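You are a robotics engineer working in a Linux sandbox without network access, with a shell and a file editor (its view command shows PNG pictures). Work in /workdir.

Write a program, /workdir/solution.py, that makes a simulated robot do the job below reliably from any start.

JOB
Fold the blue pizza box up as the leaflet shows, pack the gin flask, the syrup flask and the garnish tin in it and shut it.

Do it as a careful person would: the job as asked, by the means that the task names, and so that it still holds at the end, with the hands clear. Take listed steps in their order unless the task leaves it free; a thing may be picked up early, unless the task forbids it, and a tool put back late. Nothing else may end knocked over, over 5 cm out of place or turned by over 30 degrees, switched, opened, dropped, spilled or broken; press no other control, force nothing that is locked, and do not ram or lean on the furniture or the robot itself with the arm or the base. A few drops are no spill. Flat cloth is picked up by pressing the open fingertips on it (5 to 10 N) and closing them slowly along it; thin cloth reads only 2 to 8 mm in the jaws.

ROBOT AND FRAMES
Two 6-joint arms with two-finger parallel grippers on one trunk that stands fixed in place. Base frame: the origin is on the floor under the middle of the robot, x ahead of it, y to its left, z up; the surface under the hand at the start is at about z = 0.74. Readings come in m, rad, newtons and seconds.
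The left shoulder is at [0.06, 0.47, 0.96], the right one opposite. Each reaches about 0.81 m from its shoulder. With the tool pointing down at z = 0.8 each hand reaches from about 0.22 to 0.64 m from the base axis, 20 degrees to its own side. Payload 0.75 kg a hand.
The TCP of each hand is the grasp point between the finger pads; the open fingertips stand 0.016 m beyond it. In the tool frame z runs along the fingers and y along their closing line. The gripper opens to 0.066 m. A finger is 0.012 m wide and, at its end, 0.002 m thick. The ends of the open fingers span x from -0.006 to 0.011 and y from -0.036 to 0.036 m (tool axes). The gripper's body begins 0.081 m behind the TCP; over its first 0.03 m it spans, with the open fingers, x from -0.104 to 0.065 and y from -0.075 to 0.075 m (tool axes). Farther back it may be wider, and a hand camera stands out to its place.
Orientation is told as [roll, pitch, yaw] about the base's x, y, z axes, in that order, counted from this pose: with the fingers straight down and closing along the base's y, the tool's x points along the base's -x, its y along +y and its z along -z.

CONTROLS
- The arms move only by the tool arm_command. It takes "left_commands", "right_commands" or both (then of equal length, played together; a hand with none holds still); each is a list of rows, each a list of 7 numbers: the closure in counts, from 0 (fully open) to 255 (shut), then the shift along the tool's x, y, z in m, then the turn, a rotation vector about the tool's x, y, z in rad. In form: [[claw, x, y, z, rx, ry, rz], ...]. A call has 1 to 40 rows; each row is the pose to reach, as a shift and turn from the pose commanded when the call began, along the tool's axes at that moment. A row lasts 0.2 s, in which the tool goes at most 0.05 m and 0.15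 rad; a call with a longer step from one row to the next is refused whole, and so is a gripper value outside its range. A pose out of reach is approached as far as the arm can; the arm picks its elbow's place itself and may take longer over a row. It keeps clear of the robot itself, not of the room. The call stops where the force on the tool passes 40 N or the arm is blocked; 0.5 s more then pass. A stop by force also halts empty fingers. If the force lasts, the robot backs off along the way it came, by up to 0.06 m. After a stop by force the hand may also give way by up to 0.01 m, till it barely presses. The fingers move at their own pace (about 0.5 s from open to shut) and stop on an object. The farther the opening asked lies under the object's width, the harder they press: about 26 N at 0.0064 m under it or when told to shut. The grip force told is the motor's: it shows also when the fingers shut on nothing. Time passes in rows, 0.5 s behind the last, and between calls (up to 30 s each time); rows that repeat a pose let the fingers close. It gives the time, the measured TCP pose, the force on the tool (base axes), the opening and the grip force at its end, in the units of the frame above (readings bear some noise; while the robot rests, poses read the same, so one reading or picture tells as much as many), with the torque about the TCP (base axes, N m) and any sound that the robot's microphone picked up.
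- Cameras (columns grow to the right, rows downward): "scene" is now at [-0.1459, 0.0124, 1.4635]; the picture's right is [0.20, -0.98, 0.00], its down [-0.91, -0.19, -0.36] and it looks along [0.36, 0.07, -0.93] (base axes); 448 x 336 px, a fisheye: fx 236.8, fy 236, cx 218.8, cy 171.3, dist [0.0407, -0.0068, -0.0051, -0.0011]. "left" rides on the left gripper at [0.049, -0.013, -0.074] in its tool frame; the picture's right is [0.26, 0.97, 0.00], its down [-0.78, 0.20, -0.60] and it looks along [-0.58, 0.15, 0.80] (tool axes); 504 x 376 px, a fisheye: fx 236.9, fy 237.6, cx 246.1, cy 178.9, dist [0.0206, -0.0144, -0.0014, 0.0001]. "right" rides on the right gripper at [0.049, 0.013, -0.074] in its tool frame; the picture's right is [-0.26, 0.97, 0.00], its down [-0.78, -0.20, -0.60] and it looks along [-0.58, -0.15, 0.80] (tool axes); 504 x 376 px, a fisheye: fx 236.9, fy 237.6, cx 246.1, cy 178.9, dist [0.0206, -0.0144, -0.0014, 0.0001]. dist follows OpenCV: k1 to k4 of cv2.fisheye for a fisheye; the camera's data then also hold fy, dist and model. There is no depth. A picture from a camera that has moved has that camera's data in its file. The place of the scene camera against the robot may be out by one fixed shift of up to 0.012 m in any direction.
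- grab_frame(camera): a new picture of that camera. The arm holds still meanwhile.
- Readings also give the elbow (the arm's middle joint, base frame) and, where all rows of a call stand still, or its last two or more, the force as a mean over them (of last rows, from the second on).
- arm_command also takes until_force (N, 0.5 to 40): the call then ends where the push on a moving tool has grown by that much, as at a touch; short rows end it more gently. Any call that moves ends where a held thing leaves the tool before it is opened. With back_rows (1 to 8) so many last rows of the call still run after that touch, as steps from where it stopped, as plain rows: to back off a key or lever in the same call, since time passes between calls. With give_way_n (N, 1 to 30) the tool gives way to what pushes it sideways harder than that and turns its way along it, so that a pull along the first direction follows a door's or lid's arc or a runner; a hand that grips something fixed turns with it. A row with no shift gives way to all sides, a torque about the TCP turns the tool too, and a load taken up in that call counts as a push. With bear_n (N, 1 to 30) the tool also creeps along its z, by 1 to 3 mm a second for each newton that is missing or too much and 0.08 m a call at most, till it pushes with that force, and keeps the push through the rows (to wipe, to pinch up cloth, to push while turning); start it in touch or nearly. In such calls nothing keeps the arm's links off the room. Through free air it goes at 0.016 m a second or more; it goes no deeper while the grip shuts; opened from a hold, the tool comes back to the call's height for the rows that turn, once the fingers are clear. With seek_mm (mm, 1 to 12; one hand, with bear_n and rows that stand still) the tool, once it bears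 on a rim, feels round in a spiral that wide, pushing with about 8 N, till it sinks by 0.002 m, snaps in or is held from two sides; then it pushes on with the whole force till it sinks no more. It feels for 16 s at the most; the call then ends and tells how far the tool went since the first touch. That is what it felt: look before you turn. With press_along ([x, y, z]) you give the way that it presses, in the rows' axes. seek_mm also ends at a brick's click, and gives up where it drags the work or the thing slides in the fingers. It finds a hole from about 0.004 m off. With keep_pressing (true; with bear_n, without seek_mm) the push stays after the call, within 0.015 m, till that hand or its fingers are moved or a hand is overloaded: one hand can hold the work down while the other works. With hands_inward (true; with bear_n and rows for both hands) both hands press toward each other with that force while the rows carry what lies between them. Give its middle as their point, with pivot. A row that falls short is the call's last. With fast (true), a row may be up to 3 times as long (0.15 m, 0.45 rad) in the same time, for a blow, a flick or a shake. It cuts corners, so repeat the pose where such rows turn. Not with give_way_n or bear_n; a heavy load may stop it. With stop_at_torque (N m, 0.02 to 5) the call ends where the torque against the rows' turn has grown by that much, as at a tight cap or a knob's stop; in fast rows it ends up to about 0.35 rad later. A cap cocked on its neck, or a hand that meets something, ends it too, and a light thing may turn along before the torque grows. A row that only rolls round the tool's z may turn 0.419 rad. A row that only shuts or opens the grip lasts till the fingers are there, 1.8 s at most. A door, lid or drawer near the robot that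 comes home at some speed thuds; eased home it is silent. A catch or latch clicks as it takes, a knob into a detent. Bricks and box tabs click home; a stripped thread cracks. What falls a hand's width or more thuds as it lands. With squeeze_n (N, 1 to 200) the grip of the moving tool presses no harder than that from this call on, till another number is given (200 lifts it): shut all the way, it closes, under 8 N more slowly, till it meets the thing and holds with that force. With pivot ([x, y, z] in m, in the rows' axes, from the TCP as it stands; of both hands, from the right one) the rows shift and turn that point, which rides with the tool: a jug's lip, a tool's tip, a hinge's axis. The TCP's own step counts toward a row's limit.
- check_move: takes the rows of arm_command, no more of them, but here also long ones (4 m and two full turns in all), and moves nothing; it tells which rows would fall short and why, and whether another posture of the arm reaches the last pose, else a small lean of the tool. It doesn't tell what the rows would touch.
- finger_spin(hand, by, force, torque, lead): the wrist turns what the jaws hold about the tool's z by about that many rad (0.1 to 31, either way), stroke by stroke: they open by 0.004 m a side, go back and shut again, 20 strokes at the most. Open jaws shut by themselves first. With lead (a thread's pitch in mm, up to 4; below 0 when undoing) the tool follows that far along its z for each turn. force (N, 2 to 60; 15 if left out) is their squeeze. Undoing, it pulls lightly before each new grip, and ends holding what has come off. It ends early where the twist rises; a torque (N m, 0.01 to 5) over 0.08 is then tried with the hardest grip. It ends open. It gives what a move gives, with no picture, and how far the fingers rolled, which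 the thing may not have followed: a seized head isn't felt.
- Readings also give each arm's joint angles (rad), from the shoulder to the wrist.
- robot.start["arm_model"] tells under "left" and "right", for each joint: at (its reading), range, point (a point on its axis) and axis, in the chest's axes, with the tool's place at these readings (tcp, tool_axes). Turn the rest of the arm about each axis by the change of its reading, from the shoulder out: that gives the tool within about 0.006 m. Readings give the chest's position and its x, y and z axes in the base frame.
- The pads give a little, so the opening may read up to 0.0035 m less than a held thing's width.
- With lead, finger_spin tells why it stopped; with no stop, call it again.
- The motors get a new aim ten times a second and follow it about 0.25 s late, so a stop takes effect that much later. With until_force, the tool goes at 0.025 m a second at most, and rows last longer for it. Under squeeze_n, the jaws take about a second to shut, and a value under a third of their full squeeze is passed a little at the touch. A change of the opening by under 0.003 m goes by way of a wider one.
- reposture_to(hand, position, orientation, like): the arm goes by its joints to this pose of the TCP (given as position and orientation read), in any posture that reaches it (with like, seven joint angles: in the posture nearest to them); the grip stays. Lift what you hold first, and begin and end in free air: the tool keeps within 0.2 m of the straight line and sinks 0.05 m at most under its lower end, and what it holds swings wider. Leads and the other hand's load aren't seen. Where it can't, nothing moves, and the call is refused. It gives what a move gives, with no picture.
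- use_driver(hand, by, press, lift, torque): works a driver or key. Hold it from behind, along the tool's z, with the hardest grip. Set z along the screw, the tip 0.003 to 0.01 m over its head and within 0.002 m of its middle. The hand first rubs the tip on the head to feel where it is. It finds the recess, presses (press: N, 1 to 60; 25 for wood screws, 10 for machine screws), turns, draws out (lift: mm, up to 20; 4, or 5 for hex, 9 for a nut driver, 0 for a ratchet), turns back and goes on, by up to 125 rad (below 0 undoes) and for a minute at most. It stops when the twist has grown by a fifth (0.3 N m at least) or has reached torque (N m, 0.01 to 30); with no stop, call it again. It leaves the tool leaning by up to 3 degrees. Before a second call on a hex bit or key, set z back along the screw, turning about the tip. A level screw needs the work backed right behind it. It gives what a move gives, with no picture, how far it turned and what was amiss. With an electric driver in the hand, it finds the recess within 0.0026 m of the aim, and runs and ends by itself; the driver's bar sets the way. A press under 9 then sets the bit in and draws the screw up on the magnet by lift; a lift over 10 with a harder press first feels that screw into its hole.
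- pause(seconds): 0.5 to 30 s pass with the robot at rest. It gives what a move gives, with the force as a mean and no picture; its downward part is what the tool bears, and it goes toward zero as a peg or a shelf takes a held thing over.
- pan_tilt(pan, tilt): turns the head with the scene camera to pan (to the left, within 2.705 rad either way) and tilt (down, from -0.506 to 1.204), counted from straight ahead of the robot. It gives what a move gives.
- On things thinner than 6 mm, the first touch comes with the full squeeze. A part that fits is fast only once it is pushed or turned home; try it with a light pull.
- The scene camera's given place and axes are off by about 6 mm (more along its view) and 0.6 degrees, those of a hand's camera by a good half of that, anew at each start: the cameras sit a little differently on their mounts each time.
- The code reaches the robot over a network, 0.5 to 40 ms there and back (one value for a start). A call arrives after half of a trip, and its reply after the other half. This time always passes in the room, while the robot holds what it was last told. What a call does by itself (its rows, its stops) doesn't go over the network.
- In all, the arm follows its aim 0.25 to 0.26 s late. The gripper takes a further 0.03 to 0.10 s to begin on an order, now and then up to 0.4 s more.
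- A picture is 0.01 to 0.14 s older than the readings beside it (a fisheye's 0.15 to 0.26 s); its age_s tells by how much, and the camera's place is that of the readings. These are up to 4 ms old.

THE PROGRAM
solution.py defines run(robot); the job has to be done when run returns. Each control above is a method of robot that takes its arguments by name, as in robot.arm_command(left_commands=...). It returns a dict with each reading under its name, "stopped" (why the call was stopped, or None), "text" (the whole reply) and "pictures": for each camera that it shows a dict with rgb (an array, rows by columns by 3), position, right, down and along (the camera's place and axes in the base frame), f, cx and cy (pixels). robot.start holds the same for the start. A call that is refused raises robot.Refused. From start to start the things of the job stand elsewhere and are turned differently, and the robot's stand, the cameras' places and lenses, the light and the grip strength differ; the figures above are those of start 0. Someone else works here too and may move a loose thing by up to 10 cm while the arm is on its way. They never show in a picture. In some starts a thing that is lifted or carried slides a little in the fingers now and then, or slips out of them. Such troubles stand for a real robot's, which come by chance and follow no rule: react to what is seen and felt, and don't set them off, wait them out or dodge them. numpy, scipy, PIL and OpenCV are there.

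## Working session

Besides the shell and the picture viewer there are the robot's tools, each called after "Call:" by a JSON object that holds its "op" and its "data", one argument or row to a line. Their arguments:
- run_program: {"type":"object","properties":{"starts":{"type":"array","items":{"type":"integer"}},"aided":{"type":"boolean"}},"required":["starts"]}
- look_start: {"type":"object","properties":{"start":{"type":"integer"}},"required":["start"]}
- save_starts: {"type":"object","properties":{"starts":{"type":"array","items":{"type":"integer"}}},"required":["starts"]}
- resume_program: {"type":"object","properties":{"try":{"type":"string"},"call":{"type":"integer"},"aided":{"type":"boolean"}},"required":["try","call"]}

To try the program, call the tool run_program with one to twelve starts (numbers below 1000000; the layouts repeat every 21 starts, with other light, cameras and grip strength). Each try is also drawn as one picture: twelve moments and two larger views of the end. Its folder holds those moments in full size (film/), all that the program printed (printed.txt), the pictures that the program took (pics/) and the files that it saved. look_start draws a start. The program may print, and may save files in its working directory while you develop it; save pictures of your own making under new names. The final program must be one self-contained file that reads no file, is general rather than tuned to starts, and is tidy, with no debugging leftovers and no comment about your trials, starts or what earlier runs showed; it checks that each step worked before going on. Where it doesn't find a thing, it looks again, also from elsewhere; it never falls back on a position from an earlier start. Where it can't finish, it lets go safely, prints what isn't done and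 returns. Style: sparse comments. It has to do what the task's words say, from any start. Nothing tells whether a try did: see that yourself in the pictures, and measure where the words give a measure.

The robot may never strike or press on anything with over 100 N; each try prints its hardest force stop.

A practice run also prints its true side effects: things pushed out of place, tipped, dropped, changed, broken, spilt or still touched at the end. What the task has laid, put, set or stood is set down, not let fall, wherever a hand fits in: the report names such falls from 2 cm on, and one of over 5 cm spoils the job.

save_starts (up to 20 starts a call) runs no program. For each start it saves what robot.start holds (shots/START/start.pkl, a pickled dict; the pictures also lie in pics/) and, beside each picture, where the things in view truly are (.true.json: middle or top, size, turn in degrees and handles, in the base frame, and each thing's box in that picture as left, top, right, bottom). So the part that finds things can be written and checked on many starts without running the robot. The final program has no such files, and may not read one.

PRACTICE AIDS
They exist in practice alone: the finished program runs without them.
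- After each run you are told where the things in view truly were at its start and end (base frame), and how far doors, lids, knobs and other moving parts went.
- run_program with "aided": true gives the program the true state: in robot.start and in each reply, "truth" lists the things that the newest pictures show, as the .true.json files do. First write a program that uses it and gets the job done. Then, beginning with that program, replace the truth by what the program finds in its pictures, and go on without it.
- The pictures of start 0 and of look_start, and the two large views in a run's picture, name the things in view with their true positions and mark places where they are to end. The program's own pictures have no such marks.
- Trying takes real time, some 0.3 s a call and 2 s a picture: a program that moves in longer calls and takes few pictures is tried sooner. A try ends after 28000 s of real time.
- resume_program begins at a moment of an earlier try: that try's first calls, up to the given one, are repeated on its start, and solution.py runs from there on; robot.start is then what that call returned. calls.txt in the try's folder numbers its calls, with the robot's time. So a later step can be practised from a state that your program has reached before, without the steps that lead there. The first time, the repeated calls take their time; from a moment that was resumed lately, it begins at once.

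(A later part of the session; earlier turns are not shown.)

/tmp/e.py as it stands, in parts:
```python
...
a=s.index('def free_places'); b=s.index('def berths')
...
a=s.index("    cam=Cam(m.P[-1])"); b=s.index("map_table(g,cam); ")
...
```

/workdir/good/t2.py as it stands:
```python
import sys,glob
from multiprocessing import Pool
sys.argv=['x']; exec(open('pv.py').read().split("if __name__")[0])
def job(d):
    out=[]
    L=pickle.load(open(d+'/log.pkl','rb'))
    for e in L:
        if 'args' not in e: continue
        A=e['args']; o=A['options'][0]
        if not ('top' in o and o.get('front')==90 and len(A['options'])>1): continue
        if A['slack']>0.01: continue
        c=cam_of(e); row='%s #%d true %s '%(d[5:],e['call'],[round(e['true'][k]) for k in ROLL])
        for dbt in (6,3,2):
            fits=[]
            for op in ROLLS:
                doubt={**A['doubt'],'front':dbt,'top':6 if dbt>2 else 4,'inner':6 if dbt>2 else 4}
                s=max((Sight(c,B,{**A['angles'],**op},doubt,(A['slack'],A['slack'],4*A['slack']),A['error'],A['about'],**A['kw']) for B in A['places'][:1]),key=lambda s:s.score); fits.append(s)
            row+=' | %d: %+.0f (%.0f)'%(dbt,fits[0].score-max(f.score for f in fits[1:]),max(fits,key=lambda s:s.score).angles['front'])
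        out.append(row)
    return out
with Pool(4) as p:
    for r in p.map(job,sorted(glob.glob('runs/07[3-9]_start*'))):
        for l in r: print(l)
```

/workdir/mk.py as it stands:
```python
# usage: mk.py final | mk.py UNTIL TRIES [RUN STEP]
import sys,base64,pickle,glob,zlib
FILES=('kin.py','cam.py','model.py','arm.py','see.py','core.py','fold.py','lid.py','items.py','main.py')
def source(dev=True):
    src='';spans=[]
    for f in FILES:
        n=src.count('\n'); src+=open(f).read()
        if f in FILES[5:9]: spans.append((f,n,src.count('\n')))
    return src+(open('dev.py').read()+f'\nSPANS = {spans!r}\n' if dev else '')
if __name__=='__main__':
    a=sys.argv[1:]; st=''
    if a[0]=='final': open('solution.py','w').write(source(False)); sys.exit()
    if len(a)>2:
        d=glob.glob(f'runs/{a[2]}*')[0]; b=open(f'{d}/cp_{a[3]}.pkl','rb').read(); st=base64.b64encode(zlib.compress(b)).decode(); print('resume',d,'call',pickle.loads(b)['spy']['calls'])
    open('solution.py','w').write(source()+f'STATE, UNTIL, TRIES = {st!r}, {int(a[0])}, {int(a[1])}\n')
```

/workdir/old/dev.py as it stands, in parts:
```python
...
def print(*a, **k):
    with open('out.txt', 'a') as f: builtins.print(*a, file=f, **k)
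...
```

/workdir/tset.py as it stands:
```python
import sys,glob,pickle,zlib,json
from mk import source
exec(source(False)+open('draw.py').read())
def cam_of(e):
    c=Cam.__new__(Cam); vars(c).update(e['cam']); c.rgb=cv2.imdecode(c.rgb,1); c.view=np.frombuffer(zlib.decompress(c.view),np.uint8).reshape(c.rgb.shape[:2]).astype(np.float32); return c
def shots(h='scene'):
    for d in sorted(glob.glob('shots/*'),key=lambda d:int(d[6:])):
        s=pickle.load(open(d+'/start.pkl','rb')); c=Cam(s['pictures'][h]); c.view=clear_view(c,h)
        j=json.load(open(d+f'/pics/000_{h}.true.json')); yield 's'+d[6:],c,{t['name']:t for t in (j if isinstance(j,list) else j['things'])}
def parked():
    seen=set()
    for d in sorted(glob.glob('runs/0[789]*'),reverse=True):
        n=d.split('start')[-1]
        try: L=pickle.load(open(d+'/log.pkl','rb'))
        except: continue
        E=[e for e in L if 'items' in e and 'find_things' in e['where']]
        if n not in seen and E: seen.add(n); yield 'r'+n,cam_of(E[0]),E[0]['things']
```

```bash
cd /workdir && cat fold.py main.py
```

```text
FLAT, NEAR_PLACE, EAR_PLACE, FRONT_PLACE, LID_PLACE = (0.36, -0.14, -5), (0.415, -0.115, -8), (0.36, -0.125, 0), (0.36, -0.108, 3), (0.36, -0.035, 0)


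def station(place):
    return planar(place[0], place[1], D(place[2]))


def is_at(g, place, within=0.015, turned=7):
    d, a = apart(g.B, station(place))
    return d < within and a < D(turned)


def leaning(g, a, x, y, lean):
    v = apply(np.linalg.inv(g.B), shoulder(a.h))[:2] - np.array([x, y]) / 1000
    return aim(math.degrees(math.atan2(v[1], v[0])) - math.copysign(72, lean), 0, lean)


def press(g, a, x, y, R, force=20, opening=OPEN, z=3):
    a.finger(0)
    a.go(g.B @ hand([x, y, z + 37], R), OPEN, 0.04)
    B = g.look(a, needed=False)
    a.move(B @ hand([x, y, z + 17], R), opening=opening)
    a.settle(B @ hand([x, y, z + 9], R), 0.004)
    a.move(B @ hand([x, y, z + 2], R), step=0.004)
    a.move(a.want, push=(0, 0, -force - 3))
    a.rest()


def touch(g, a, goal, wanted):
    """Where and how the hand best presses on the blank, near y = wanted, to slide it to the goal."""
    H = cv2.dilate(g.room, np.ones((9, 9)))

    def cost(way):
        ends = [B @ hand([*way[:2], 0], way[2]) for B in (g.B, goal)]
        free = all(clearance(H, up(0.008) @ T, OPEN) > 0 and g.table[spots(apply(T, [[0, 0.04, 0], [0, -0.04, 0]]))].all() for T in ends)
        return sum(effort(a.h, T) for T in ends) + abs(way[1] - wanted) / 100 + abs(way[0]) / 100 if free else math.inf

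    if a is g.right:
        ways = itertools.product((-45, 0, 45), (-240, -180, -120, -70, -30), (aim(0), aim(180)))
    else:
        ways = [(x, y, leaning(g, a, x, y, lean)) for x, y, lean in itertools.product((-45, 0, 45), (60, 120, 175), (20, 30, 38))]
    best = min(ways, key=cost)
    return best if cost(best) < math.inf else None


def drag(g):
    """Slides the flat blank to its working place under the pressed fingertips; it takes both hands to turn it."""
    turn = apart(g.B, station(FLAT))[1]
    goal = blend(g.B, station(FLAT), min(1, D(45) / max(turn, 1e-6)))
    touches = {g.right: touch(g, g.right, goal, -240), g.left: touch(g, g.left, goal, 175)}
    if turn < D(4) or not all(touches.values()):
        goal = pose(station(FLAT)[:3, 3], g.B[:3, :3])
        touches = {g.right: touch(g, g.right, goal, -70)}
    if not all(touches.values()):
        raise Failed('the blank is out of reach')
    for a, way in touches.items():
        press(g, a, *way, 13)
    legs = {}
    for a in touches:
        way = [blend(g.B, goal, k / 6) @ np.linalg.inv(g.B) @ a.want for k in range(1, 7)]
        ahead = (way[-1] - a.want)[:3, 3]
        legs[a] = way, 7 * ahead / (np.linalg.norm(ahead) + 0.005) - [0, 0, 13]
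    together(legs, 0.006)
    g.B = goal
    for a in touches:
        a.rise()
    g.park()
    g.watch(0.25)


def ready(g):
    q = ik('right', g.B @ hand([155, -20, 0], aim(0, -20), 30))
    return is_at(g, FLAT, 0.02, 8) and q is not None and q[1] < HIGH[1]


def take_wall(g, y):
    a = g.right
    H = lambda z: hand([91.5 + 24 * cos(g.angles[FAR]), y, z], aim(0))
    a.finger(0)
    a.go(g.B @ H(72), 0.04)
    B = g.look(a)
    a.move(B @ H(24), step=0.01)
    a.pinch()
    return a.want


def slide(g, a, place):
    """Moves the box, held by a wall, to the place."""
    M = station(place) @ np.linalg.inv(g.B)
    a.move(up(0.003) @ a.want, up(0.003) @ M @ a.want, M @ a.want, step=0.008, turn=0.04)
    g.B = station(place)


def bring(g, place):
    if not is_at(g, place, 0.012, 5):
        g.park(g.left)
        take_wall(g, -50)
        slide(g, g.right, place)
        g.right.jaws(0.03)
        g.right.rise(0.05)


def crack(g, part, place, then):
    """Starts a stiff crease: one hand pins the panel by its hinge while the other tips the base up by the far wall."""
    a, pin = g.right, g.left
    g.park(pin)
    take_wall(g, -50 if part == NEAR else -45)
    slide(g, a, place)
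    B, held = g.B, np.linalg.inv(g.B) @ a.want
    if part == NEAR:
        press(g, pin, -106, 20, aim(180, 0, -22), opening=0.004)
        turn, most, rest = lambda t: twist([0, 0, 0, 0, -D(t), 0], [-0.0915, 0, 0]), 42, 18
    else:
        press(g, pin, 0, 111, aim(180, 0, -25), opening=0.004)
        turn, most, rest = lambda t: twist([0, 0, 0, -D(t), 0, 0], [0, 0.0965, 0]), 36, 15
    tip = apply(held, a.spot)
    arc = lambda t: B @ hand(apply(turn(t), tip) * 1000, turn(t / 2 if part == NEAR else t * 0.3)[:3, :3] @ aim(0))
    g.expect({part: rest}, {part: 0}, doubt=5)
    a.move(*map(arc, range(6, most + 1, 6)), step=0.012)
    g.pause(6)
    a.move(*map(arc, range(most - 6, 17, -6)), step=0.012)
    pin.rise(0.07)
    g.park(pin)
    a.move(*map(arc, (12, 6, 0)), step=0.012)
    g.B = B
    if then != place:
        slide(g, a, then)
    a.jaws(0.03)
    a.rise(0.05)
    a.go(g.B @ (hand([-120, -20, 70], aim(180, 0, 0)) if part == NEAR else hand([0, 110, 110], aim(0, 0, -25))), OPEN)
    g.look(a)


def scoop(g, a, E):
    """Works a fingertip against the flat side's cut edge and lifts it by friction, feeling for a slip."""
    H = lambda t, lean, out, dz: B @ E @ hand([51.3 * cos(t) + out, 0, 51.3 * sin(t) + dz + 3 * sin(lean)], aim(0, -lean), 30)
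    F = lambda inward, lift: (B @ E)[:3, :3] @ [-inward, 0, lift]
    for _ in range(4):
        B = g.B
        a.go(H(0, 2, 8, 30), 0.06, 0.03)
        a.settle(H(0, 2, 7, 12))
        B = g.look(a)
        if g.angles[FAR] > 8:
            return None
        a.move(H(0, 2, 5, 4), H(0, 2, 5, -2), step=0.004, push=[F(0, 0), F(0, -4)])
        B = B @ up(a.tip(B)[2] / 1000)
        for k in range(2):
            a.move(H(0, 2 + 2 * k, -1, -1), step=0.003, push=F(11, -5))
            a.move(H(0, 20, -1, -1), turn=0.04, push=F(11, -6))
            a.move(H(0, 20, 3, -1), H(0, 4 + 3 * k, 4, -1), step=0.003, turn=0.05, push=F(-2, -4))
        a.move(H(0, 7, -1, -1), step=0.003, push=F(12, -5))
        more = 2
        for t, lean, deep, push, lift in (2, 12, 0, 10, 0), (6, 18, 0, 10, 1), (12, 20, 0, 10, 2), (20, 20, 0, 10, 1), (32, 18, 1, 9, 0), (45, 12, 3, 7, 0):
            a.move(H(t, lean, -1, -deep), push=F(push + more, lift), step=0.003, turn=0.05)
            felt = 2 * a.squeeze()
            if felt < 0.15 * push:
                break
            more = np.clip(more + 0.8 * (push - felt), -3, 8) if push > 9 else more / 2
        else:
            a.move(H(60, 8, -1, -4), H(75, 4, 0, -10), push=[F(7, 0), F(5, 0)], step=0.004)
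            return B
        a.rise(0.01)
        g.expect({FAR: 0}, {FAR: max(0, t / 2 - 5)}, doubt=4)
    raise Failed('the side slips off the fingertip')


def fold_side(g, s):
    a, pin, part = g.right, g.left, ('side', s)
    if s < 0:
        bring(g, NEAR_PLACE)
    elif g.angles[part] <= 8 and not ready(g):
        drag(g)
    a.go(g.B @ hand([110 * s, -80, 80], aim(90 - 90 * s)), OPEN)
    if s > 0:
        press(g, pin, -45, 0, leaning(g, pin, -45, 0, -35))
    else:
        press(g, pin, 18, 15, aim(198, 0, -33), opening=0.046)
    E = pose([0.0915 * s, -0.02, 0], Rz(D(90 - 90 * s)))
    H = lambda t, lean, out, dz: B @ E @ hand([51.3 * cos(t) + out, 0, 51.3 * sin(t) + dz], aim(0, -lean), 30)
    F = lambda inward, lift: (B @ E)[:3, :3] @ [-inward, 0, lift]
    a.finger(30)
    B = scoop(g, a, E) if s > 0 and g.angles[part] <= 8 else None
    if B is None:
        B = g.B
        a.go(H(g.angles[part], 5, 8, 20), 0.06)
        B, t0 = g.look(a), g.angles[part]
        deep = min(12, 51.3 * sin(t0) - 1)
        a.move(H(t0, 5, 8, -deep), H(t0, 8, -1, -deep), push=[F(0, 0), F(3, 0)], step=0.005)
        a.move(*[H(t, 8 if t < 65 else 4, -1, -10) for t in np.linspace(t0, max(t0, 75), 6)[1:]], push=F(4, 0.5), step=0.004)
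    g.expect({part: 92}, {part: 70}, {part: 40}, {part: 10})
    for e in 1, -1:
        g.angles['ear', s, e], g.doubt['ear', s, e] = -28, 14
    r = lambda t: 36 + max(0, t - 100) / 9
    arc = lambda t: B @ E @ hand([r(t) * cos(t) + 1.5 * sin(t), -25 * s, r(t) * sin(t) + 1.5 - 1.5 * cos(t)], aim(0, 0, 6 - 6 * s), 14)
    a.move(arc(90), opening=0.028, push=F(5, 0), step=0.005)
    a.finger(14)
    for way, step in ((100, 110, 120), 0.006), ((128, 136, 143, 149, 155), 0.0025):
        a.move(*map(arc, way), push=[F(5 * sin(t), 5 * cos(t)) for t in way], step=step, hold=8 * (way[-1] < 155))
    g.expect({part: 135})
    B, t = g.look(a, needed=False), 155
    g.expect({part: 92}, {part: 70}, {part: 40}, {part: 10})
    for _ in range(8):
        x, _, z = a.tip(B @ E)
        reached = math.degrees(math.atan2(z - 1.5, x) + math.asin(1.5 / math.hypot(x, z - 1.5)))
        if reached > 154.5:
            break
        t += min(6, 157.5 - reached)
        a.move(arc(t), push=F(5 * sin(t), 5 * cos(t)), step=0.002, hold=3)
    a.force = a.force / 2
    a.rest()
    g.pause(12)
    a.move(*[up(-0.003 * (t < 125)) @ arc(t) for t in np.linspace(150, 80, 6)[1:]], step=0.008)
    a.rise(0.045)
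    pin.rise()
    g.park(pin)
    a.go(g.B @ hand([70 * s, -20, 90], aim(90 - 90 * s)), OPEN)
    g.look(a)


EARS = [('ear', s, e) for e in (1, -1) for s in (1, -1)]


def fold_ears(g):
    a = g.right
    bring(g, EAR_PLACE)
    press(g, g.left, 0, 180, aim(180, 0, -30), 12)
    a.finger(0)
    for part in EARS:
        _, s, e = part
        if g.angles[part] > 75:
            continue
        r, low, least, most, rest = (30, 34, -30, 146, 85) if e > 0 else (41, 35, -20, 155, 92)
        lean = lambda t: -14 * np.clip(1 - t / 70, 0, 1) * (s > 0 < e)
        P = lambda t, z=low: B @ pose([0.0915 * s, 0.0932 * e, 0], Rz(D(t * s * e))) @ hand([0, r * e, z], aim(0 if s * e > 0 else 180, 0, lean(t)))
        B = g.B
        a.go(P(max(least + 5, g.angles[part]), 68), 0.05)
        B, t0 = g.look(a), g.angles[part] + 6 if g.angles[part] > 15 else least
        a.move(P(t0, 68), P(t0), step=0.01)
        g.expect({part: -40}, {part: 45}, {part: 85}, {part: 0})
        a.pinch()
        g.expect({part: rest}, {part: 45}, {part: t0})
        a.move(*map(P, np.linspace(t0, most, 12)[1:]), turn=0.09)
        g.pause(10)
        if a.opening() < 0.001:
            raise Failed('the ear slipped from the fingers')
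        g.expect({part: rest}, {part: 55}, doubt=5)
        a.move(*map(P, np.linspace(most, 90, 5)), turn=0.12)
        a.jaws(0.02)
        a.move(P(90, 68), P(90, 85), opening=[None, OPEN], step=0.015)
        g.look(a, needed=False)
    g.left.rise()


def raise_front(g):
    a, E = g.left, pose([-0.015, 0.0965, 0], Rz(D(90)))
    H = lambda t, lean, out, dz, y=30: B @ E @ hand([105.5 * cos(t) + out, 0, 105.5 * sin(t) + dz], aim(0, -lean), y)
    F = lambda inward, lift: (B @ E)[:3, :3] @ [-inward, 0, lift]
    B = g.B
    a.finger(30)
    a.go(H(g.angles['front'], 20, 12, 20), 0.06)
    B, t0 = g.look(a), g.angles['front']
    deep = min(16, 105.5 * sin(t0) - 2)
    g.expect({'front': 44}, {'front': t0}, doubt=6)
    a.move(H(t0, 20, 16, -deep), H(t0, 24, -6, -deep), step=0.008)
    a.move(*[H(t, 32 - t / 2.5, -6, -16) for t in np.linspace(t0, 50, 5)[1:]], push=F(1, 1), step=0.006)
    a.move(H(60, 8, -3, -16), H(72, 8, 0, -16), H(85, 8, 1, -16, 22), H(95, 8, 1, -16, 14), opening=[0.06, 0.06, 0.044, 0.028], push=F(3, 0), step=0.006)
    g.pause(8)
    a.move(*[H(t, 8, 2, -14, 14) for t in (80, 65, 50, 40)], H(40, 8, 10, 35, 14), step=0.012)


ROLL = 'front', 'top', 'inner'
ROLLS = [dict(zip(ROLL, angles)) for angles in ((90, 81, 98), (52, 55, 30), (52, 50, 64), (52, 15, 74))]


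def roll_front(g):
    """Raises the front wall and rolls the inner wall over the ears till its tabs reach the base."""
    a, pin, E = g.left, g.right, pose([-0.02, 0, 0], Rz(D(90)))
    bring(g, FRONT_PLACE)
    press(g, pin, -10, -20, aim(0, 0, -33))
    if g.angles['front'] < 33:
        raise_front(g)

    def behind(front, top, inner=0, out=0, dz=0):
        way = max(front + top + inner, 102)
        y, z = apply(panel_frames({'front': front, 'top': top, 'inner': inner})['inner'], [0, 0.202, 0])[1:] * 1000
        return B @ E @ hand([y - 28 * cos(way) + out, 0, z - 28 * sin(way) + dz], aim(0, -20, 10), -36)

    def squeeze(y, z, lean, less=None, push=(0, 0), **kw):
        width = (98 - y) / cos(lean)
        a.finger(-width / 2)
        T = B @ E @ hand([y - 3, 0, z], aim(0, -lean, 10), -width / 2)
        a.move(T, opening=None if less is None else (width - less) / 1000, push=F(*push), **kw)

    astride = lambda front, out=0, dz=0: B @ E @ hand([97 + 42 * cos(front) + out, 0, 42 * sin(front) + dz], aim(0, -35, 10), 33)
    F = lambda inward, down: B[:3, :3] @ [0, -inward, -down]
    B = g.B
    a.finger(-36)
    a.go(behind(*map(g.angles.get, ROLL), 12, 50), OPEN)
    B = g.look(a)
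    f0, t0, i0 = map(g.angles.get, ROLL)
    if f0 < 30:
        raise Failed('the front wall fell back')
    g.expect(*ROLLS, dict(zip(ROLL, (f0, t0, i0))), doubt=2)
    if t0 + i0 < 50:
        a.move(behind(f0, t0, i0, 12, 50), behind(f0, t0, i0, 12), behind(f0, t0, i0), step=0.008)
        a.move(*[behind(f, t0, i0) for f in np.linspace(f0, 92, 5)[1:]], push=F(2, 0), step=0.008)
        way = [t for t in (12, 25, 40, 55, 70) if t > t0] + [90]
        a.move(*[behind(92, t) for t in way], push=[F(8 * cos(t), 8 * sin(t)) for t in way], step=0.005)
    else:
        a.finger(33)
        a.move(astride(f0, 16, 70), astride(f0, 16), step=0.01)
        a.move(*map(astride, np.linspace(f0, 92, 5)), push=F(4, 0), step=0.006)
        squeeze(60, 68, 35, 0, (4, 0), step=0.005)
    squeeze(61, 54, 20, 0, (5, 6), step=0.003, hold=2)
    for y, z, lean, inward in (61, 46, 18, 4), (64, 34, 13, 2), (67, 22, 7, 0), (71, 14, 0, 0):
        squeeze(y, z, lean, 0 if z < 40 else None, (inward, 11), step=0.003)
    for _ in range(5):
        if a.tip(B)[2] < 9.5:
            break
        z -= min(4, a.tip(B)[2] - 7.5)
        squeeze(y, z, 0, None, (0, 11), step=0.001, hold=1)
    z = a.tip(B)[2]
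    for y, less in (77, 5), (83, 5), (89, 9):
        squeeze(y, z, 0, less, (0, 5), step=0.003, hold=2)
    with contextlib.suppress(Failed):
        squeeze(y, z - 2, 0, None, (0, 13), hold=1)
        squeeze(y, z - 2, -8, None, (0, 13), turn=0.04)
        g.pause(4)
    squeeze(y, z + 2, 0)
    a.jaws(0.03)
    a.jaws(OPEN)
    a.rise(0.08)
    pin.rise(0.07)
    g.park(pin)
    a.go(g.B @ hand([0, 70, 90], aim(90, 0, 10)))
    locked(g)
    g.look(a)


def locked(g):
    """Whether both tabs were heard to click, which fixes the tray's shape."""
    if g.clicks >= 2:
        g.know({**ROLLS[0], **dict.fromkeys([FAR, NEAR, *EARS[:2]], 90)})
    return g.clicks >= 2


def rolled(g):
    return locked(g) or g.angles['front'] > 80 and g.angles['top'] + g.angles['inner'] > 160


def seat_tabs(g):
    """Squeezes the rolled wall and drags it down, or presses on it from above, till the tabs click home."""
    a = g.left
    H = lambda z, lean=0: B @ hand([x, 92, z], aim(90, -lean, 16))
    for x in 0, -45, 30:
        if g.clicks < 2:
            B = g.B
            a.finger(0)
            a.go(H(75), 0.05)
            B = g.look(a)
            a.move(H(75), H(14), step=0.012)
            a.jaws(0.004, 4)
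            a.move(H(12), H(12, -8), push=(0, 0, -14), turn=0.04)
            a.move(H(12, -4))
            a.jaws(0.03)
            a.rise(0.07)
        if g.clicks < 2:
            press(g, a, x, 92, aim(180, 0, -15), 18, z=54)
            a.rise()
    if g.clicks < 2:
        g.expect(*ROLLS, doubt=2)
        raise Failed('the tabs do not click')


def past(part, least):
    return lambda g: g.angles[part] >= least


def roomy(step):
    """The step, after a look that nothing has come into the box's way."""
    def both(g):
        g.survey()
        make_room(g)
        step(g)
    return both


STEPS = [
    ('find the blank', lambda g: g.table is not None, find_things),
    ('lay the blank ready', ready, lambda g: (make_room(g), drag(g))),
    ('fold up the far side', past(FAR, 87), lambda g: (make_room(g), fold_side(g, 1))),
    ('crease the near side', past(NEAR, 10), roomy(lambda g: crack(g, NEAR, NEAR_PLACE, NEAR_PLACE))),
    ('fold up the near side', past(NEAR, 87), lambda g: fold_side(g, -1)),
    ('turn the ears in', lambda g: min(map(g.angles.get, EARS)) > 75, fold_ears),
    ('crease the front wall', past('front', 9), roomy(lambda g: crack(g, 'front', EAR_PLACE, FRONT_PLACE))),
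    ('roll the front wall over', rolled, roll_front),
    ('click the tabs home', locked, lambda g: seat_tabs(g) if rolled(g) else roll_front(g)),
    ('fold up the back wall', past('back', 25), fold_back),
    ('fold the far wing', past(('wing', 1), 44), lambda g: fold_wing(g, 1)),
    ('fold the near wing', past(('wing', -1), 44), lambda g: fold_wing(g, -1)),
    ('fold the flap', past('flap', 55), fold_flap),
    ('set the flap', past('flap', 85), flatten_flap),
    *[('pack the ' + name, lambda g, name=name: name in g.laid and inside(g, name), lambda g, name=name: pack(g, name)) for name in ITEMS],
    ('tuck the wings in', tucked, tuck_wings),
    ('shut the lid', lambda g: swing(g) > 173, shut),
]


def attempt(g, done, step):
    """Tries the step till it is seen done, starting afresh from a new look after each mishap."""
    trouble = None
    for _ in range(5):
        try:
            if trouble:
                g.let_go()
                if g.table is not None:
                    g.options.reverse()
                    g.angles.update(g.options[0])
                    g.survey()
                trouble = None
            if not done(g):
                step(g)
            if done(g):
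                return None
        except (Failed, g.robot.Refused) as error:
            trouble = str(error)
    return trouble or 'it does not stay as it should'


def run(robot):
    g = Job(robot)
    for k, (_, done, step) in enumerate(STEPS):
        trouble = attempt(g, done, step)
        if trouble:
            with contextlib.suppress(Failed, robot.Refused):
                g.let_go()
            print('Not done: %s (%s).' % (', '.join(what for what, _, _ in STEPS[k:]), trouble))
            return
    print('The box is folded, packed and shut.')
```

```bash
cd /workdir && cat arm.py cam.py
```

```text
TABLE = 0.74
OPEN = 0.066
FRICTION = np.array([3, 20, 9, 5, 5, 5]) / 1000
SAG = np.array([0, 14, -2, 0, 12, 0]) / 1000
YIELD = np.array([5.5, 3.5, 2.3, 10, 8, 40]) / 1000
LOW = np.array([-3.0, -1.75, 0.25, -3.0, -1.8, -3.0])
HIGH = np.array([3.0, 1.18, 3.0, 3.0, 2.15, 3.0])
PARK = {'left': pose([0.26, 0.27, 1.1], R0), 'right': pose([0.25, -0.42, 1.08], R0)}


class Failed(Exception):
    pass


def blend(A, B, k):
    return pose(A[:3, 3] + (B[:3, 3] - A[:3, 3]) * k, A[:3, :3] @ expR(logR(A[:3, :3].T @ B[:3, :3]) * k))


def apart(A, B):
    return np.linalg.norm(A[:3, 3] - B[:3, 3]), np.linalg.norm(logR(A[:3, :3].T @ B[:3, :3]))


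def up(dz):
    return pose([0, 0, dz])


def claw(opening):
    return int(round(255 * (1 - np.clip(opening / OPEN, 0, 1))))


def hand(tip, R, y=0.0):
    """The TCP pose that puts a fingertip, y mm along the closing line, at tip (mm)."""
    return pose(np.array(tip) / 1000 - R @ [0.0035, y / 1000, 0.016], R)


def aim(heading, roll=0, pitch=0):
    """Fingers down, closing along the heading; roll leans the hand along that line, pitch across it."""
    return Rz(D(heading - 90)) @ R0 @ Rx(-D(roll)) @ Ry(-D(pitch))


def axes(y, z):
    y = np.array(y, float) / np.linalg.norm(y)
    z = z - y * (y @ z)
    z /= np.linalg.norm(z)
    return np.c_[np.cross(y, z), y, z]


def effort(h, T):
    q = ik(h, T)
    if q is None or (q < LOW + 0.1).any() or (q > HIGH - 0.1).any() or q[4] < 0.25:
        return math.inf
    d = np.linalg.norm(T[:3, 3] - T[:3, 2] * L3 - shoulder(h))
    return (max(0, d - 0.55) / 0.02) ** 2 + (max(0, 0.33 - d) / 0.04) ** 2 + 0.1 * q[5] ** 2 if d < 0.595 else math.inf


def drawn_in(h, T):
    w = T[:3, 3] - T[:3, 2] * L3 - shoulder(h)
    k = min(1, math.sqrt(max(0.0, 0.597 ** 2 - w[2] ** 2)) / math.hypot(*w[:2]))
    return pose(w * [k - 1, k - 1, 0]) @ T


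class Arm:
    """One arm: keeps the commanded pose and leads the joints by their friction and sag."""

    def __init__(self, rig, h):
        self.rig, self.h = rig, h
        self.trim = np.zeros(6)
        self.sync()
        self.sent = fk(h, self.q - SAG / 2)
        self.grip = claw(self.opening())
        self.mount = mount_guess(h)
        self.finger(0)

    def sync(self):
        self.want = self.sent = self.read()
        self.q = ik(self.h, self.want, q6(self.rig.last, self.h))
        self.lead, self.force = np.zeros(6), np.zeros(3)

    def finger(self, y):
        """Names the fingertip that works next, by its place on the closing line in mm."""
        self.spot = np.array([0.0035, y / 1000, 0.016])

    def read(self):
        r = self.rig.last
        return pose(r[self.h + '_position'], rpy2R(r[self.h + '_orientation']))

    def tip(self, frame):
        return apply(np.linalg.inv(frame) @ self.read(), self.spot) * 1000

    def opening(self):
        return self.rig.last[self.h + '_opening']

    def squeeze(self):
        return self.rig.last[self.h + '_grasp_force']

    def parked(self):
        return apart(self.want, PARK[self.h])[0] < 0.02

    def solve(self, T, near=None):
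        q = ik(self.h, T, self.q if near is None else near)
        return q if q is not None and (q > LOW).all() and (q < HIGH).all() else None

    def strain(self, q, force):
        """How far the joints give when the fingertip pushes with this force."""
        R, J = fk(self.h, q, True)
        return YIELD * (J.T @ np.r_[force, np.cross(R @ self.spot, force)])

    def command(self):
        return fk(self.h, self.q + self.lead * FRICTION - SAG + self.trim + self.strain(self.q, self.force))

    def check(self, poses):
        start, q = self.want, self.q
        for T in poses:
            for k in np.linspace(0, 1, 9)[1:]:
                q = self.solve(blend(start, T, k), q)
                if q is None:
                    raise Failed('the %s hand cannot reach %s' % (self.h, np.round(T[:3, 3], 3)))
            start = T

    def plan(self, T, opening, push, step, turn):
        """Commanded poses and claw values along the straight way to T."""
        out, start, F0, F = [], self.want, self.force, np.array(push, float)
        d, a = apart(start, T)
        n = max(1, math.ceil(max(d / step, a / turn, np.linalg.norm(F - F0) / 4) - 1e-6))
        self.grip = self.grip if opening is None else claw(opening)
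        for k in range(1, n + 1):
            q = ik(self.h, blend(start, T, k / n), self.q)
            self.lead = np.clip(self.lead + (q - self.q) / 0.003 + self.strain(q, (F - F0) / n) / 0.006, -1, 1)
            self.q, self.force = q, F0 + (F - F0) * k / n
            out.append((self.command(), self.grip))
        self.want = T
        return out

    def spaced(self, plan):
        out, last = [], self.sent
        for C, grip in plan:
            d, a = apart(last, C)
            n = max(1, math.ceil(max(d / 0.048, a / 0.145)))
            out += [(blend(last, C, k / n), grip) for k in range(1, n + 1)]
            last = C
        return out

    def rows(self, plan):
        inv = np.linalg.inv(self.sent)
        self.sent = plan[-1][0]
        return [[grip, *map(float, (inv @ C)[:3, 3]), *map(float, logR((inv @ C)[:3, :3]))] for C, grip in plan]

    def move(self, *poses, opening=None, push=(0, 0, 0), step=0.03, turn=0.1, hold=0):
        self.check(poses)
        opening, push = (v if isinstance(v, list) else [v] * len(poses) for v in (opening, push))
        plan = [row for leg in zip(poses, opening, push) for row in self.plan(*leg, step, turn)]
        play({self: plan + plan[-1:] * hold})

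    def go(self, T, opening=None, clear=0.05):
        """Rises, crosses by the joints above all that stands in the way, and comes down to T."""
        H = cv2.dilate(self.rig.heights(), np.ones((9, 9)))
        q1 = ik(self.h, T)
        if q1 is None:
            raise Failed('the %s hand cannot reach %s' % (self.h, np.round(T[:3, 3], 3)))
        n = 1 + int(np.abs(q1 - self.q).max() / 0.14)
        way = [fk(self.h, q) for q in np.linspace(self.q, q1, 3 * n + 1)]
        least = [P[2, 3] + max(0.02 - clearance(H, P, OPEN), TABLE + clear - apply(P, [0, 0, 0.016])[2]) for P in way]
        way = [drawn_in(self.h, up(max(0, z - P[2, 3])) @ P) for P, z in zip(way, maximum_filter1d(least, 5))][::3]
        self.move(*way, T, opening=[None] + [opening] * (n + 1), step=0.04, turn=0.14)

    def rise(self, dz=0.03):
        self.move(up(dz) @ self.want, step=0.012)

    def jaws(self, opening, hold=2):
        self.grip = claw(opening)
        play({self: [(self.sent, self.grip)] * hold})

    def pinch(self, least=0.001, most=0.006):
        self.jaws(0, 4)
        if not least < self.opening() < most:
            raise Failed('the %s hand missed its hold' % self.h)

    def rest(self):
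        """Drops the lead: the joints' friction keeps the pose and the push."""
        self.lead = np.zeros(6)
        play({self: [(self.command(), self.grip)]})

    def settle(self, T, tol=0.0015):
        """Goes to T in free air and takes out what the readings show is left."""
        self.move(T, step=0.02)
        for _ in range(3):
            now = self.read()
            d, a = apart(now, T)
            if d < tol and a < 6 * tol:
                break
            q = ik(self.h, now, self.q)
            sent = ik(self.h, self.sent, q)
            self.trim = np.clip(sent - q + SAG - self.lead * FRICTION, -0.025, 0.025)
            self.want, self.q = now, q
            self.move(T)

    def camera(self, loaded=False):
        self.rig.pause(0.5)
        cam = Cam(self.rig.frame(self.h))
        C = self.read() @ self.mount
        cam.p, cam.R = C[:3, 3], C[:3, :3]
        cam.view = clear_view(cam, self.h, self.opening(), loaded)
        return cam


def play(plans):
    """Sends the arms' plans in step. Any stop resets the commanded poses of both arms."""
    rig, forced = next(iter(plans)).rig, 0
    while any(plans.values()):
        plans = {a: a.spaced(plan) for a, plan in plans.items()}
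        n = max(map(len, plans.values()))
        plans = {a: [plan[k * len(plan) // n] for k in range(n)] for a, plan in plans.items()}
        r = rig.send(**{a.h + '_commands': a.rows(plan[:40]) for a, plan in plans.items()})
        stop = r['stopped'] or ''
        row, forced = re.search(r'row (\d+)', stop), forced + ('force' in stop)
        if row and ('held thing' in stop or 'force' in stop and forced < 2):
            # Card that brushes the jaws counts as a lost load, and the joints' friction as force, so the move goes on.
            for a in rig.left, rig.right:
                plans[a] = plans[a][int(row[1]) - 1:] if a in plans else [(a.sent, a.grip)]
                (C, grip), a.sent = plans[a][0], a.read()
                n = 2 + int(apart(a.sent, C)[0] / 0.02)
                plans[a][:0] = [(blend(a.sent, C, k / n), grip) for k in range(1, n)]
        elif stop or 'out of reach' in r['text']:
            for a in rig.left, rig.right:
                a.sync()
            raise Failed(stop or 'an arm was held back')
        else:
            plans = {a: plan[40:] for a, plan in plans.items()}


def together(legs, step=0.01):
    """Moves both arms leg by leg in step; legs maps each arm to its poses and its push."""
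    plans = {a: [] for a in legs}
    for a, (poses, _) in legs.items():
        a.check(poses)
    for leg in zip(*(poses for poses, _ in legs.values())):
        parts = [a.plan(T, None, legs[a][1], step, 0.1) for a, T in zip(legs, leg)]
        n = max(map(len, parts))
        for plan, part in zip(plans.values(), parts):
            plan += [part[k * len(part) // n] for k in range(n)]
    play(plans)


class Cam:
    """A fisheye picture with its pose: R's columns are right, down, along."""

    def __init__(self, d):
        self.rgb = np.asarray(d['rgb'])
        self.p = np.array(d['position'], float)
        u, _, vt = np.linalg.svd(np.array([d['right'], d['down'], d['along']], float).T)
        self.R = u @ vt
        self.f = np.array([d['f'], d.get('fy', d['f'])], float)
        self.c = np.array([d['cx'], d['cy']], float)
        self.k = np.array(d.get('dist', [0, 0, 0, 0]), float)

    def bend(self, t):
        s, k = t * t, self.k
        return t * (1 + s * (k[0] + s * (k[1] + s * (k[2] + s * k[3]))))

    def pixel(self, X):
        r = np.maximum(np.hypot(X[..., 0], X[..., 1]), 1e-9)
        t = np.minimum(np.arctan2(r, X[..., 2]), 1.35)
        return X[..., :2] * (self.bend(t) / r)[..., None] * self.f + self.c

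    def project(self, P):
        return self.pixel((np.asarray(P, float) - self.p) @ self.R)

    def ray(self, uv):
        m = (np.asarray(uv, float) - self.c) / self.f
        r = np.maximum(np.linalg.norm(m, axis=-1), 1e-9)
        t = r.copy()
        for _ in range(6):
            t = np.minimum(t + r - self.bend(t), 1.4)
        return np.concatenate([m * (np.sin(t) / r)[..., None], np.cos(t)[..., None]], -1)

    def on_plane(self, uv, z):
        d = self.ray(uv) @ self.R.T
        return self.p + d * ((z - self.p[2]) / np.minimum(d[..., 2], -1e-3))[..., None]


def sample(img, uv):
    m = uv.astype(np.float32)
    return cv2.remap(img, m[..., 0], m[..., 1], cv2.INTER_LINEAR, borderMode=cv2.BORDER_CONSTANT)
```

```bash
cd /workdir && cat t2.py; cat items.py; cat > t3.py <<'E'
from tset import *
L=list(itertools.chain(parked(),shots()))
sel=sys.argv[1:]
ims=[]
for n,c,T in L:
    if n in sel:
        im=np.ascontiguousarray(c.rgb[...,::-1]); cv2.putText(im,n,(5,20),0,0.6,(0,0,255),2); ims.append(im)
while len(ims)%3: ims.append(0*ims[0])
cv2.imwrite('v/a.png',np.vstack([np.hstack(ims[i:i+3]) for i in range(0,len(ims),3)]))
print([n for n,_,_ in L])
E
python3 t3.py r36 s109 s143 s131 s128 s113 r20 r39 r2
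```

```text
from tset import *
R=[];N=[]
for n,c,T in itertools.chain(parked(),shots()):
    rgb=cv2.GaussianBlur(c.rgb.astype(np.float32),(0,0),.6); f=np.log(rgb+8); u,v,top=f[...,1]-f[...,0],f[...,2]-f[...,1],f.max(2)
    P=c.on_plane(np.dstack(np.indices(u.shape)[::-1]),TABLE); X,Y=P[...,0],P[...,1]
    warm=(u+v<-.2)&(top>4.7)&(np.abs(u-v/1.9)<.15)&(X>.26)
    w=warm&(rgb[...,0]<248)
    vw=np.median(v[w]); uw=np.median(u[w])
    mid=(X>.3)&(X<.58)&(Y<.1)&(Y>-.5)&(v<-.08)&(top>4.7)&(v>-.6)
    plat=(X<.12)&(X>-.1)&(abs(Y)<.25)
    nb=(X>.42)&(X<.6)&(Y>.42)&(Y<.6)&(top>4.7)&(v>vw+.08)
    t=T.get('garnish tin'); tv=np.nan
    if t and 'box' in t:
        l,a,r,b=t['box']; box=f[max(a,0):b+1,max(l,0):r+1].reshape(-1,3); k=np.argsort(-box[:,2])[:len(box)//4]; tv=np.median(box[k,2]-box[k,1])
    N.append(n); R.append([vw,uw,np.median(v[mid])-vw,np.percentile(v[mid],95)-vw,np.median(v[plat])-vw,np.median(v[nb])-vw,tv-vw,(rgb[...,0][mid]>248).mean(),(rgb[...,1][mid]>248).mean(),np.percentile(rgb[...,2][mid],95)/255])
R=np.array(R); np.set_printoptions(precision=2,suppress=True,linewidth=200)
print('vw uw mid mid95 plat nb tin Rclip Gclip B95')
for p in 0,5,25,50,75,95,100: print(p,np.nanpercentile(R,p,0))
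for n,r in zip(N,R):
    if r[8]>.1 or r[4]<.16 or r[3]>.15: print(n,r)


WIDTH = {'garnish tin': 0.048, 'gin flask': 0.04, 'syrup flask': 0.04}


def grasps(name):
    """Ways to take the item, in its own frame, each with what it costs."""
    tin = 'tin' in name
    turns = [(t, 0) for t in range(0, 360, 15)] if tin else itertools.product((0, 180), (0, -12, 12, -24, 24))
    for (turn, skew), pitch, roll in itertools.product(turns, range(-40, 51, 10), (0, -12, 12)):
        low = 8 + 3 * abs(sin(pitch)) + 30 * abs(sin(roll))
        G = hand([0, 0 if tin else -11, 17], aim(turn + skew, roll, pitch)) @ up((17 - low) / cos(pitch) / 1000)
        yield (pitch / 20) ** 2 + (roll / 5) ** 2 + (skew / 6) ** 2, G, not skew and not roll


def plan_carry(g, name, goals, arms, exact):
    """The cheapest hand, grasp, opening and goal; goals are costs with poses."""
    H, best = cv2.dilate(g.heights(name), np.ones((3, 3))), (math.inf, None)

    def cost(a, T, opening):
        total = effort(a.h, T)
        if total == math.inf or effort(a.h, T @ up(-0.08)) == math.inf:
            return math.inf
        graze = max(0, -min(clearance(H, T @ up(-d), opening) for d in (0, 0.02, 0.04, 0.08)))
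        return total + 3 * (graze > 0) + (graze / 0.002) ** 2 if graze < 0.0055 else math.inf

    picks = [(c + more + cost(a, g.items[name] @ G, opening), a, G, opening) for c, G, square in grasps(name) if square or not exact
             for a in arms for more, opening in [(0, OPEN), (3, WIDTH[name] + 0.013)][:1 + ('flask' in name)]]
    for c, a, G, opening in sorted(picks, key=lambda p: p[0])[:120]:
        for more, goal in goals:
            if c + more < best[0]:
                best = min(best, (c + more + cost(a, goal @ G, WIDTH[name] + 0.006), (a, G, opening, goal)), key=lambda b: b[0])
    return best[1]


def spot(g, a, name, in_box=False):
    """Finds the item again from the hand above it; tells whether it lay as was thought."""
    cam, was = a.camera(), g.items[name]
    found = find_items(cam, g.table & near(was[:3, 3], 0.14))
    if name not in found:
        raise Failed('the %s is not where it was' % name)
    g.items[name] = fit_tin(cam, pose(found[name][:3, 3], was[:3, :3])) if 'tin' in name else fit_flask(cam, found[name])
    box = in_box and g.match(cam, [g.B], 0.005, HAND_ERROR, a.read()[:3, 3], 0.65)
    if box:
        T = box.place @ np.linalg.inv(box.B) @ g.items[name]
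        g.items[name] = planar(*T[:2, 3], D(heading(T)))
    d, turn = apart(was, g.items[name])
    return d < 0.02 and turn < D(15)


def carry(g, name, goals, arms, into_box=False):
    """Takes the item to the best goal that a hand can serve; tells whether there was one."""
    for _ in range(3):
        way = plan_carry(g, name, goals, arms, into_box)
        if way is None:
            return False
        a, G, opening, goal = way
        g.park(*{g.left, g.right} - {a})
        a.finger(0)
        a.go(g.items[name] @ G @ up(-0.08), OPEN)
        if spot(g, a, name):
            break
    T, B = g.items[name] @ G, g.B
    if opening < OPEN:
        a.jaws(opening)
    a.settle(T @ up(-0.035))
    a.move(T, step=0.006)
    a.pinch(WIDTH[name] - 0.007, WIDTH[name] + 0.012)
    was = g.items.pop(name)
    try:
        a.rise(0.04)
        a.go(goal @ G @ up(-0.075 if into_box else -0.04), clear=0.07 if into_box else 0.04)
        if into_box and holds(a, name):
            goal = g.look(a, loaded=True) @ np.linalg.inv(B) @ goal
    except Failed:
        set_down(a, was @ G, name)
        raise
    set_down(a, goal @ G, name)
    g.items[name] = pose([*goal[:2, 3], TABLE], goal[:3, :3])
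    spot(g, a, name, into_box)
    return True


def holds(a, name):
    return a.squeeze() > 10 and a.opening() > WIDTH[name] - 0.012


def set_down(a, T, name):
    if holds(a, name) and apart(a.want, T)[0] > 0.1:
        a.go(T @ up(-0.06), clear=0.07)
    if holds(a, name):
        a.settle(T @ up(-0.035), 0.0025)
    if not holds(a, name):
        raise Failed('the %s slipped from the fingers' % name)
    a.move(T, step=0.005, push=(0, 0, -4))
    a.jaws(WIDTH[name] + 0.006, 3)
    a.move(T @ up(-0.045), T @ up(-0.085), opening=[None, OPEN], step=0.012)


def workspace(g):
    """Where the box and the finger that lifts its front will pass."""
    if g.angles['front'] > 80:
        return paint([P for B in (g.B, station(LID_PLACE)) for P in box_shapes(B, g.angles)], 0.012)
    folded = {FAR: 90, NEAR: 90}
    shapes = box_shapes(station(FRONT_PLACE), folded) + [footprint([(-35, 0), (5, 0), (5, 232), (-35, 232)], station(FRONT_PLACE))]
    if g.angles[NEAR] < 80:
        shapes += box_shapes(station(NEAR_PLACE), {FAR: 90})
    for k in np.linspace(0, 1, 9) if g.angles[FAR] < 80 else [0]:
        shapes += box_shapes(blend(g.B, station(FLAT), k), g.angles)
    return paint(shapes, 0.01)


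def stretch(name, P, turn, h):
    """How far places lie beyond the hand's reach, which is longest along a flask's axis."""
    v = P - shoulder(h)[:2]
    reach = np.linalg.norm(v, axis=-1)
    return reach - 0.56 - 0.125 * (1 if 'tin' in name else np.abs(v @ [-sin(turn), cos(turn)]) / reach)


def packable(g, name, T, a):
    """Whether the hand could take the item from T straight into the box, once that stands open at its place."""
    then = copy.copy(g)
    then.B, then.items, then.options = station(LID_PLACE), {name: T}, [{}]
    then.angles = {**dict.fromkeys(PANELS, 90), **dict.fromkeys(WINGS_IN, 56), 'base': 0, 'back': 37, 'lid': 0}
    return plan_carry(then, name, berths(then, name), [a], True) is not None


def free_places(g, name, taken, a, to_pack=True):
    """Poses on the table, clear of what is taken and of the other items, that the hand reaches or can pack from."""
    others = paint([footprint(ITEMS[k], T) for k, T in g.items.items() if k != name], 0.025)
    blocked = np.float32(taken | others | (cv2.erode(np.uint8(g.table), np.ones((7, 7))) == 0))
    reach = np.linalg.norm(GRID - shoulder(a.h)[:2], axis=2)
    cost = np.linalg.norm(GRID - g.items[name][:2, 3], axis=2) * 8 + (np.maximum(reach - 0.5, 0) / 0.06) ** 2
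    good = functools.cache(lambda at, turn: not to_pack or packable(g, name, planar(*GRID[at], D(turn)), a))
    out, (x, y) = [], cells(planar(0.4, 0, 0)[:3, 3])
    for turn in range(0, 360, 30):
        shape = paint([footprint(ITEMS[name], planar(0.4, 0, D(turn)))])[y - 18:y + 19, x - 18:x + 19]
        fits = (cv2.filter2D(blocked, -1, np.float32(shape)) < 0.5) & (GRID > [0.27, -0.15]).all(2) & (stretch(name, GRID, turn, a.h) < 0)
        rest = np.where(fits, cost, math.inf)
        for _ in range(6):
            at = np.unravel_index(rest.argmin(), rest.shape)
            if rest[at] < math.inf and good(at, turn * ('flask' in name)):
                out.append((rest[at], planar(*GRID[at], D(turn))))
            rest[near(GRID[at], 0.03)] = math.inf
    return sorted(out, key=lambda goal: goal[0])


def in_the_way(g, name):
    return (paint([footprint(ITEMS[name], g.items[name])]) & workspace(g)).sum() > 12


def make_room(g):
    """Sets aside what lies in the box's way and, where there is room, brings all within the left hand's reach."""
    arms = g.left, g.right
    for name, T in sorted(g.items.items(), reverse=True):
        if in_the_way(g, name) or stretch(name, T[:2, 3], heading(T), 'left') > 0.025:
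            goals = free_places(g, name, workspace(g), g.left)
            if goals and not carry(g, name, goals, arms):
                carry(g, name, free_places(g, name, paint(box_shapes(g.B, g.angles), 0.015), g.left, False), arms)
                carry(g, name, goals, arms)
        for a, to_pack in (g.right, True), (g.left, False), (g.right, False):
            if in_the_way(g, name):
                carry(g, name, free_places(g, name, workspace(g), a, to_pack), arms)
    g.park()


def berths(g, name):
    if 'tin' in name:
        return [(0, g.B @ pose([0, -0.053, CARD], Rz(D(turn)))) for turn in range(0, 360, 15)]
    others = [apply(np.linalg.inv(g.B), T[:3, 3])[0] for k, T in g.items.items() if 'flask' in k and k != name and inside(g, k)]
    return [(cost + (x < 0), g.B @ pose([x, y, CARD], Rz(D(turn))))
            for x in (0.032, -0.032) if all(x * other < 0 for other in others) for cost, y, turn in ((0, 0.018, 180), (1.5, 0.023, 0))]


def inside(g, name):
    if name not in g.items:
        return False
    x, y, _ = footprint(ITEMS[name], np.linalg.inv(g.B) @ g.items[name]).T
    return np.abs(x).max() < 0.08 and -0.088 < y.min() and y.max() < 0.074


def pack(g, name):
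    """Packs the item; where that cannot be, lays it handier or packs another that frees room."""
    release(g)
    g.park(g.right)
    if name not in g.items:
        g.survey()
    if name not in g.items:
        raise Failed('the %s is not to be seen' % name)
    arms, box = (g.left, g.right), paint(box_shapes(g.B, g.angles), 0.012)
    for item in sorted(g.items.keys() - g.laid | {name}, key=lambda k: (k != name, k)):
        if any(carry(g, item, berths(g, item), [a], True) for a in arms) or inside(g, item):
            g.laid.add(item)
            return
        if any(carry(g, item, free_places(g, item, box, a), arms) for a in arms):
            return
    raise Failed('the %s is out of reach' % name)
['r39', 'r36', 'r32', 'r20', 'r35', 'r29', 'r10', 'r19', 'r16', 'r13', 'r9', 'r7', 'r6', 'r2', 'r4', 'r5', 'r1', 'r15', 'r11', 'r8', 'r18', 'r14', 'r3', 'r17', 'r12', 'r0', 's0', 's1', 's2', 's3', 's4', 's5', 's6', 's7', 's8', 's9', 's10', 's11', 's12', 's13', 's14', 's15', 's16', 's17', 's18', 's19', 's20', 's100', 's101', 's102', 's103', 's104', 's105', 's106', 's107', 's108', 's109', 's110', 's111', 's112', 's113', 's114', 's115', 's116', 's117', 's118', 's119', 's120', 's121', 's122', 's123', 's124', 's125', 's126', 's127', 's128', 's129', 's130', 's131', 's132', 's133', 's134', 's135', 's136', 's137', 's138', 's139', 's140', 's141', 's142', 's143', 's144', 's145', 's146', 's147', 's148', 's149', 's150', 's151', 's152', 's153', 's154', 's155', 's156', 's157', 's158', 's159']
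```

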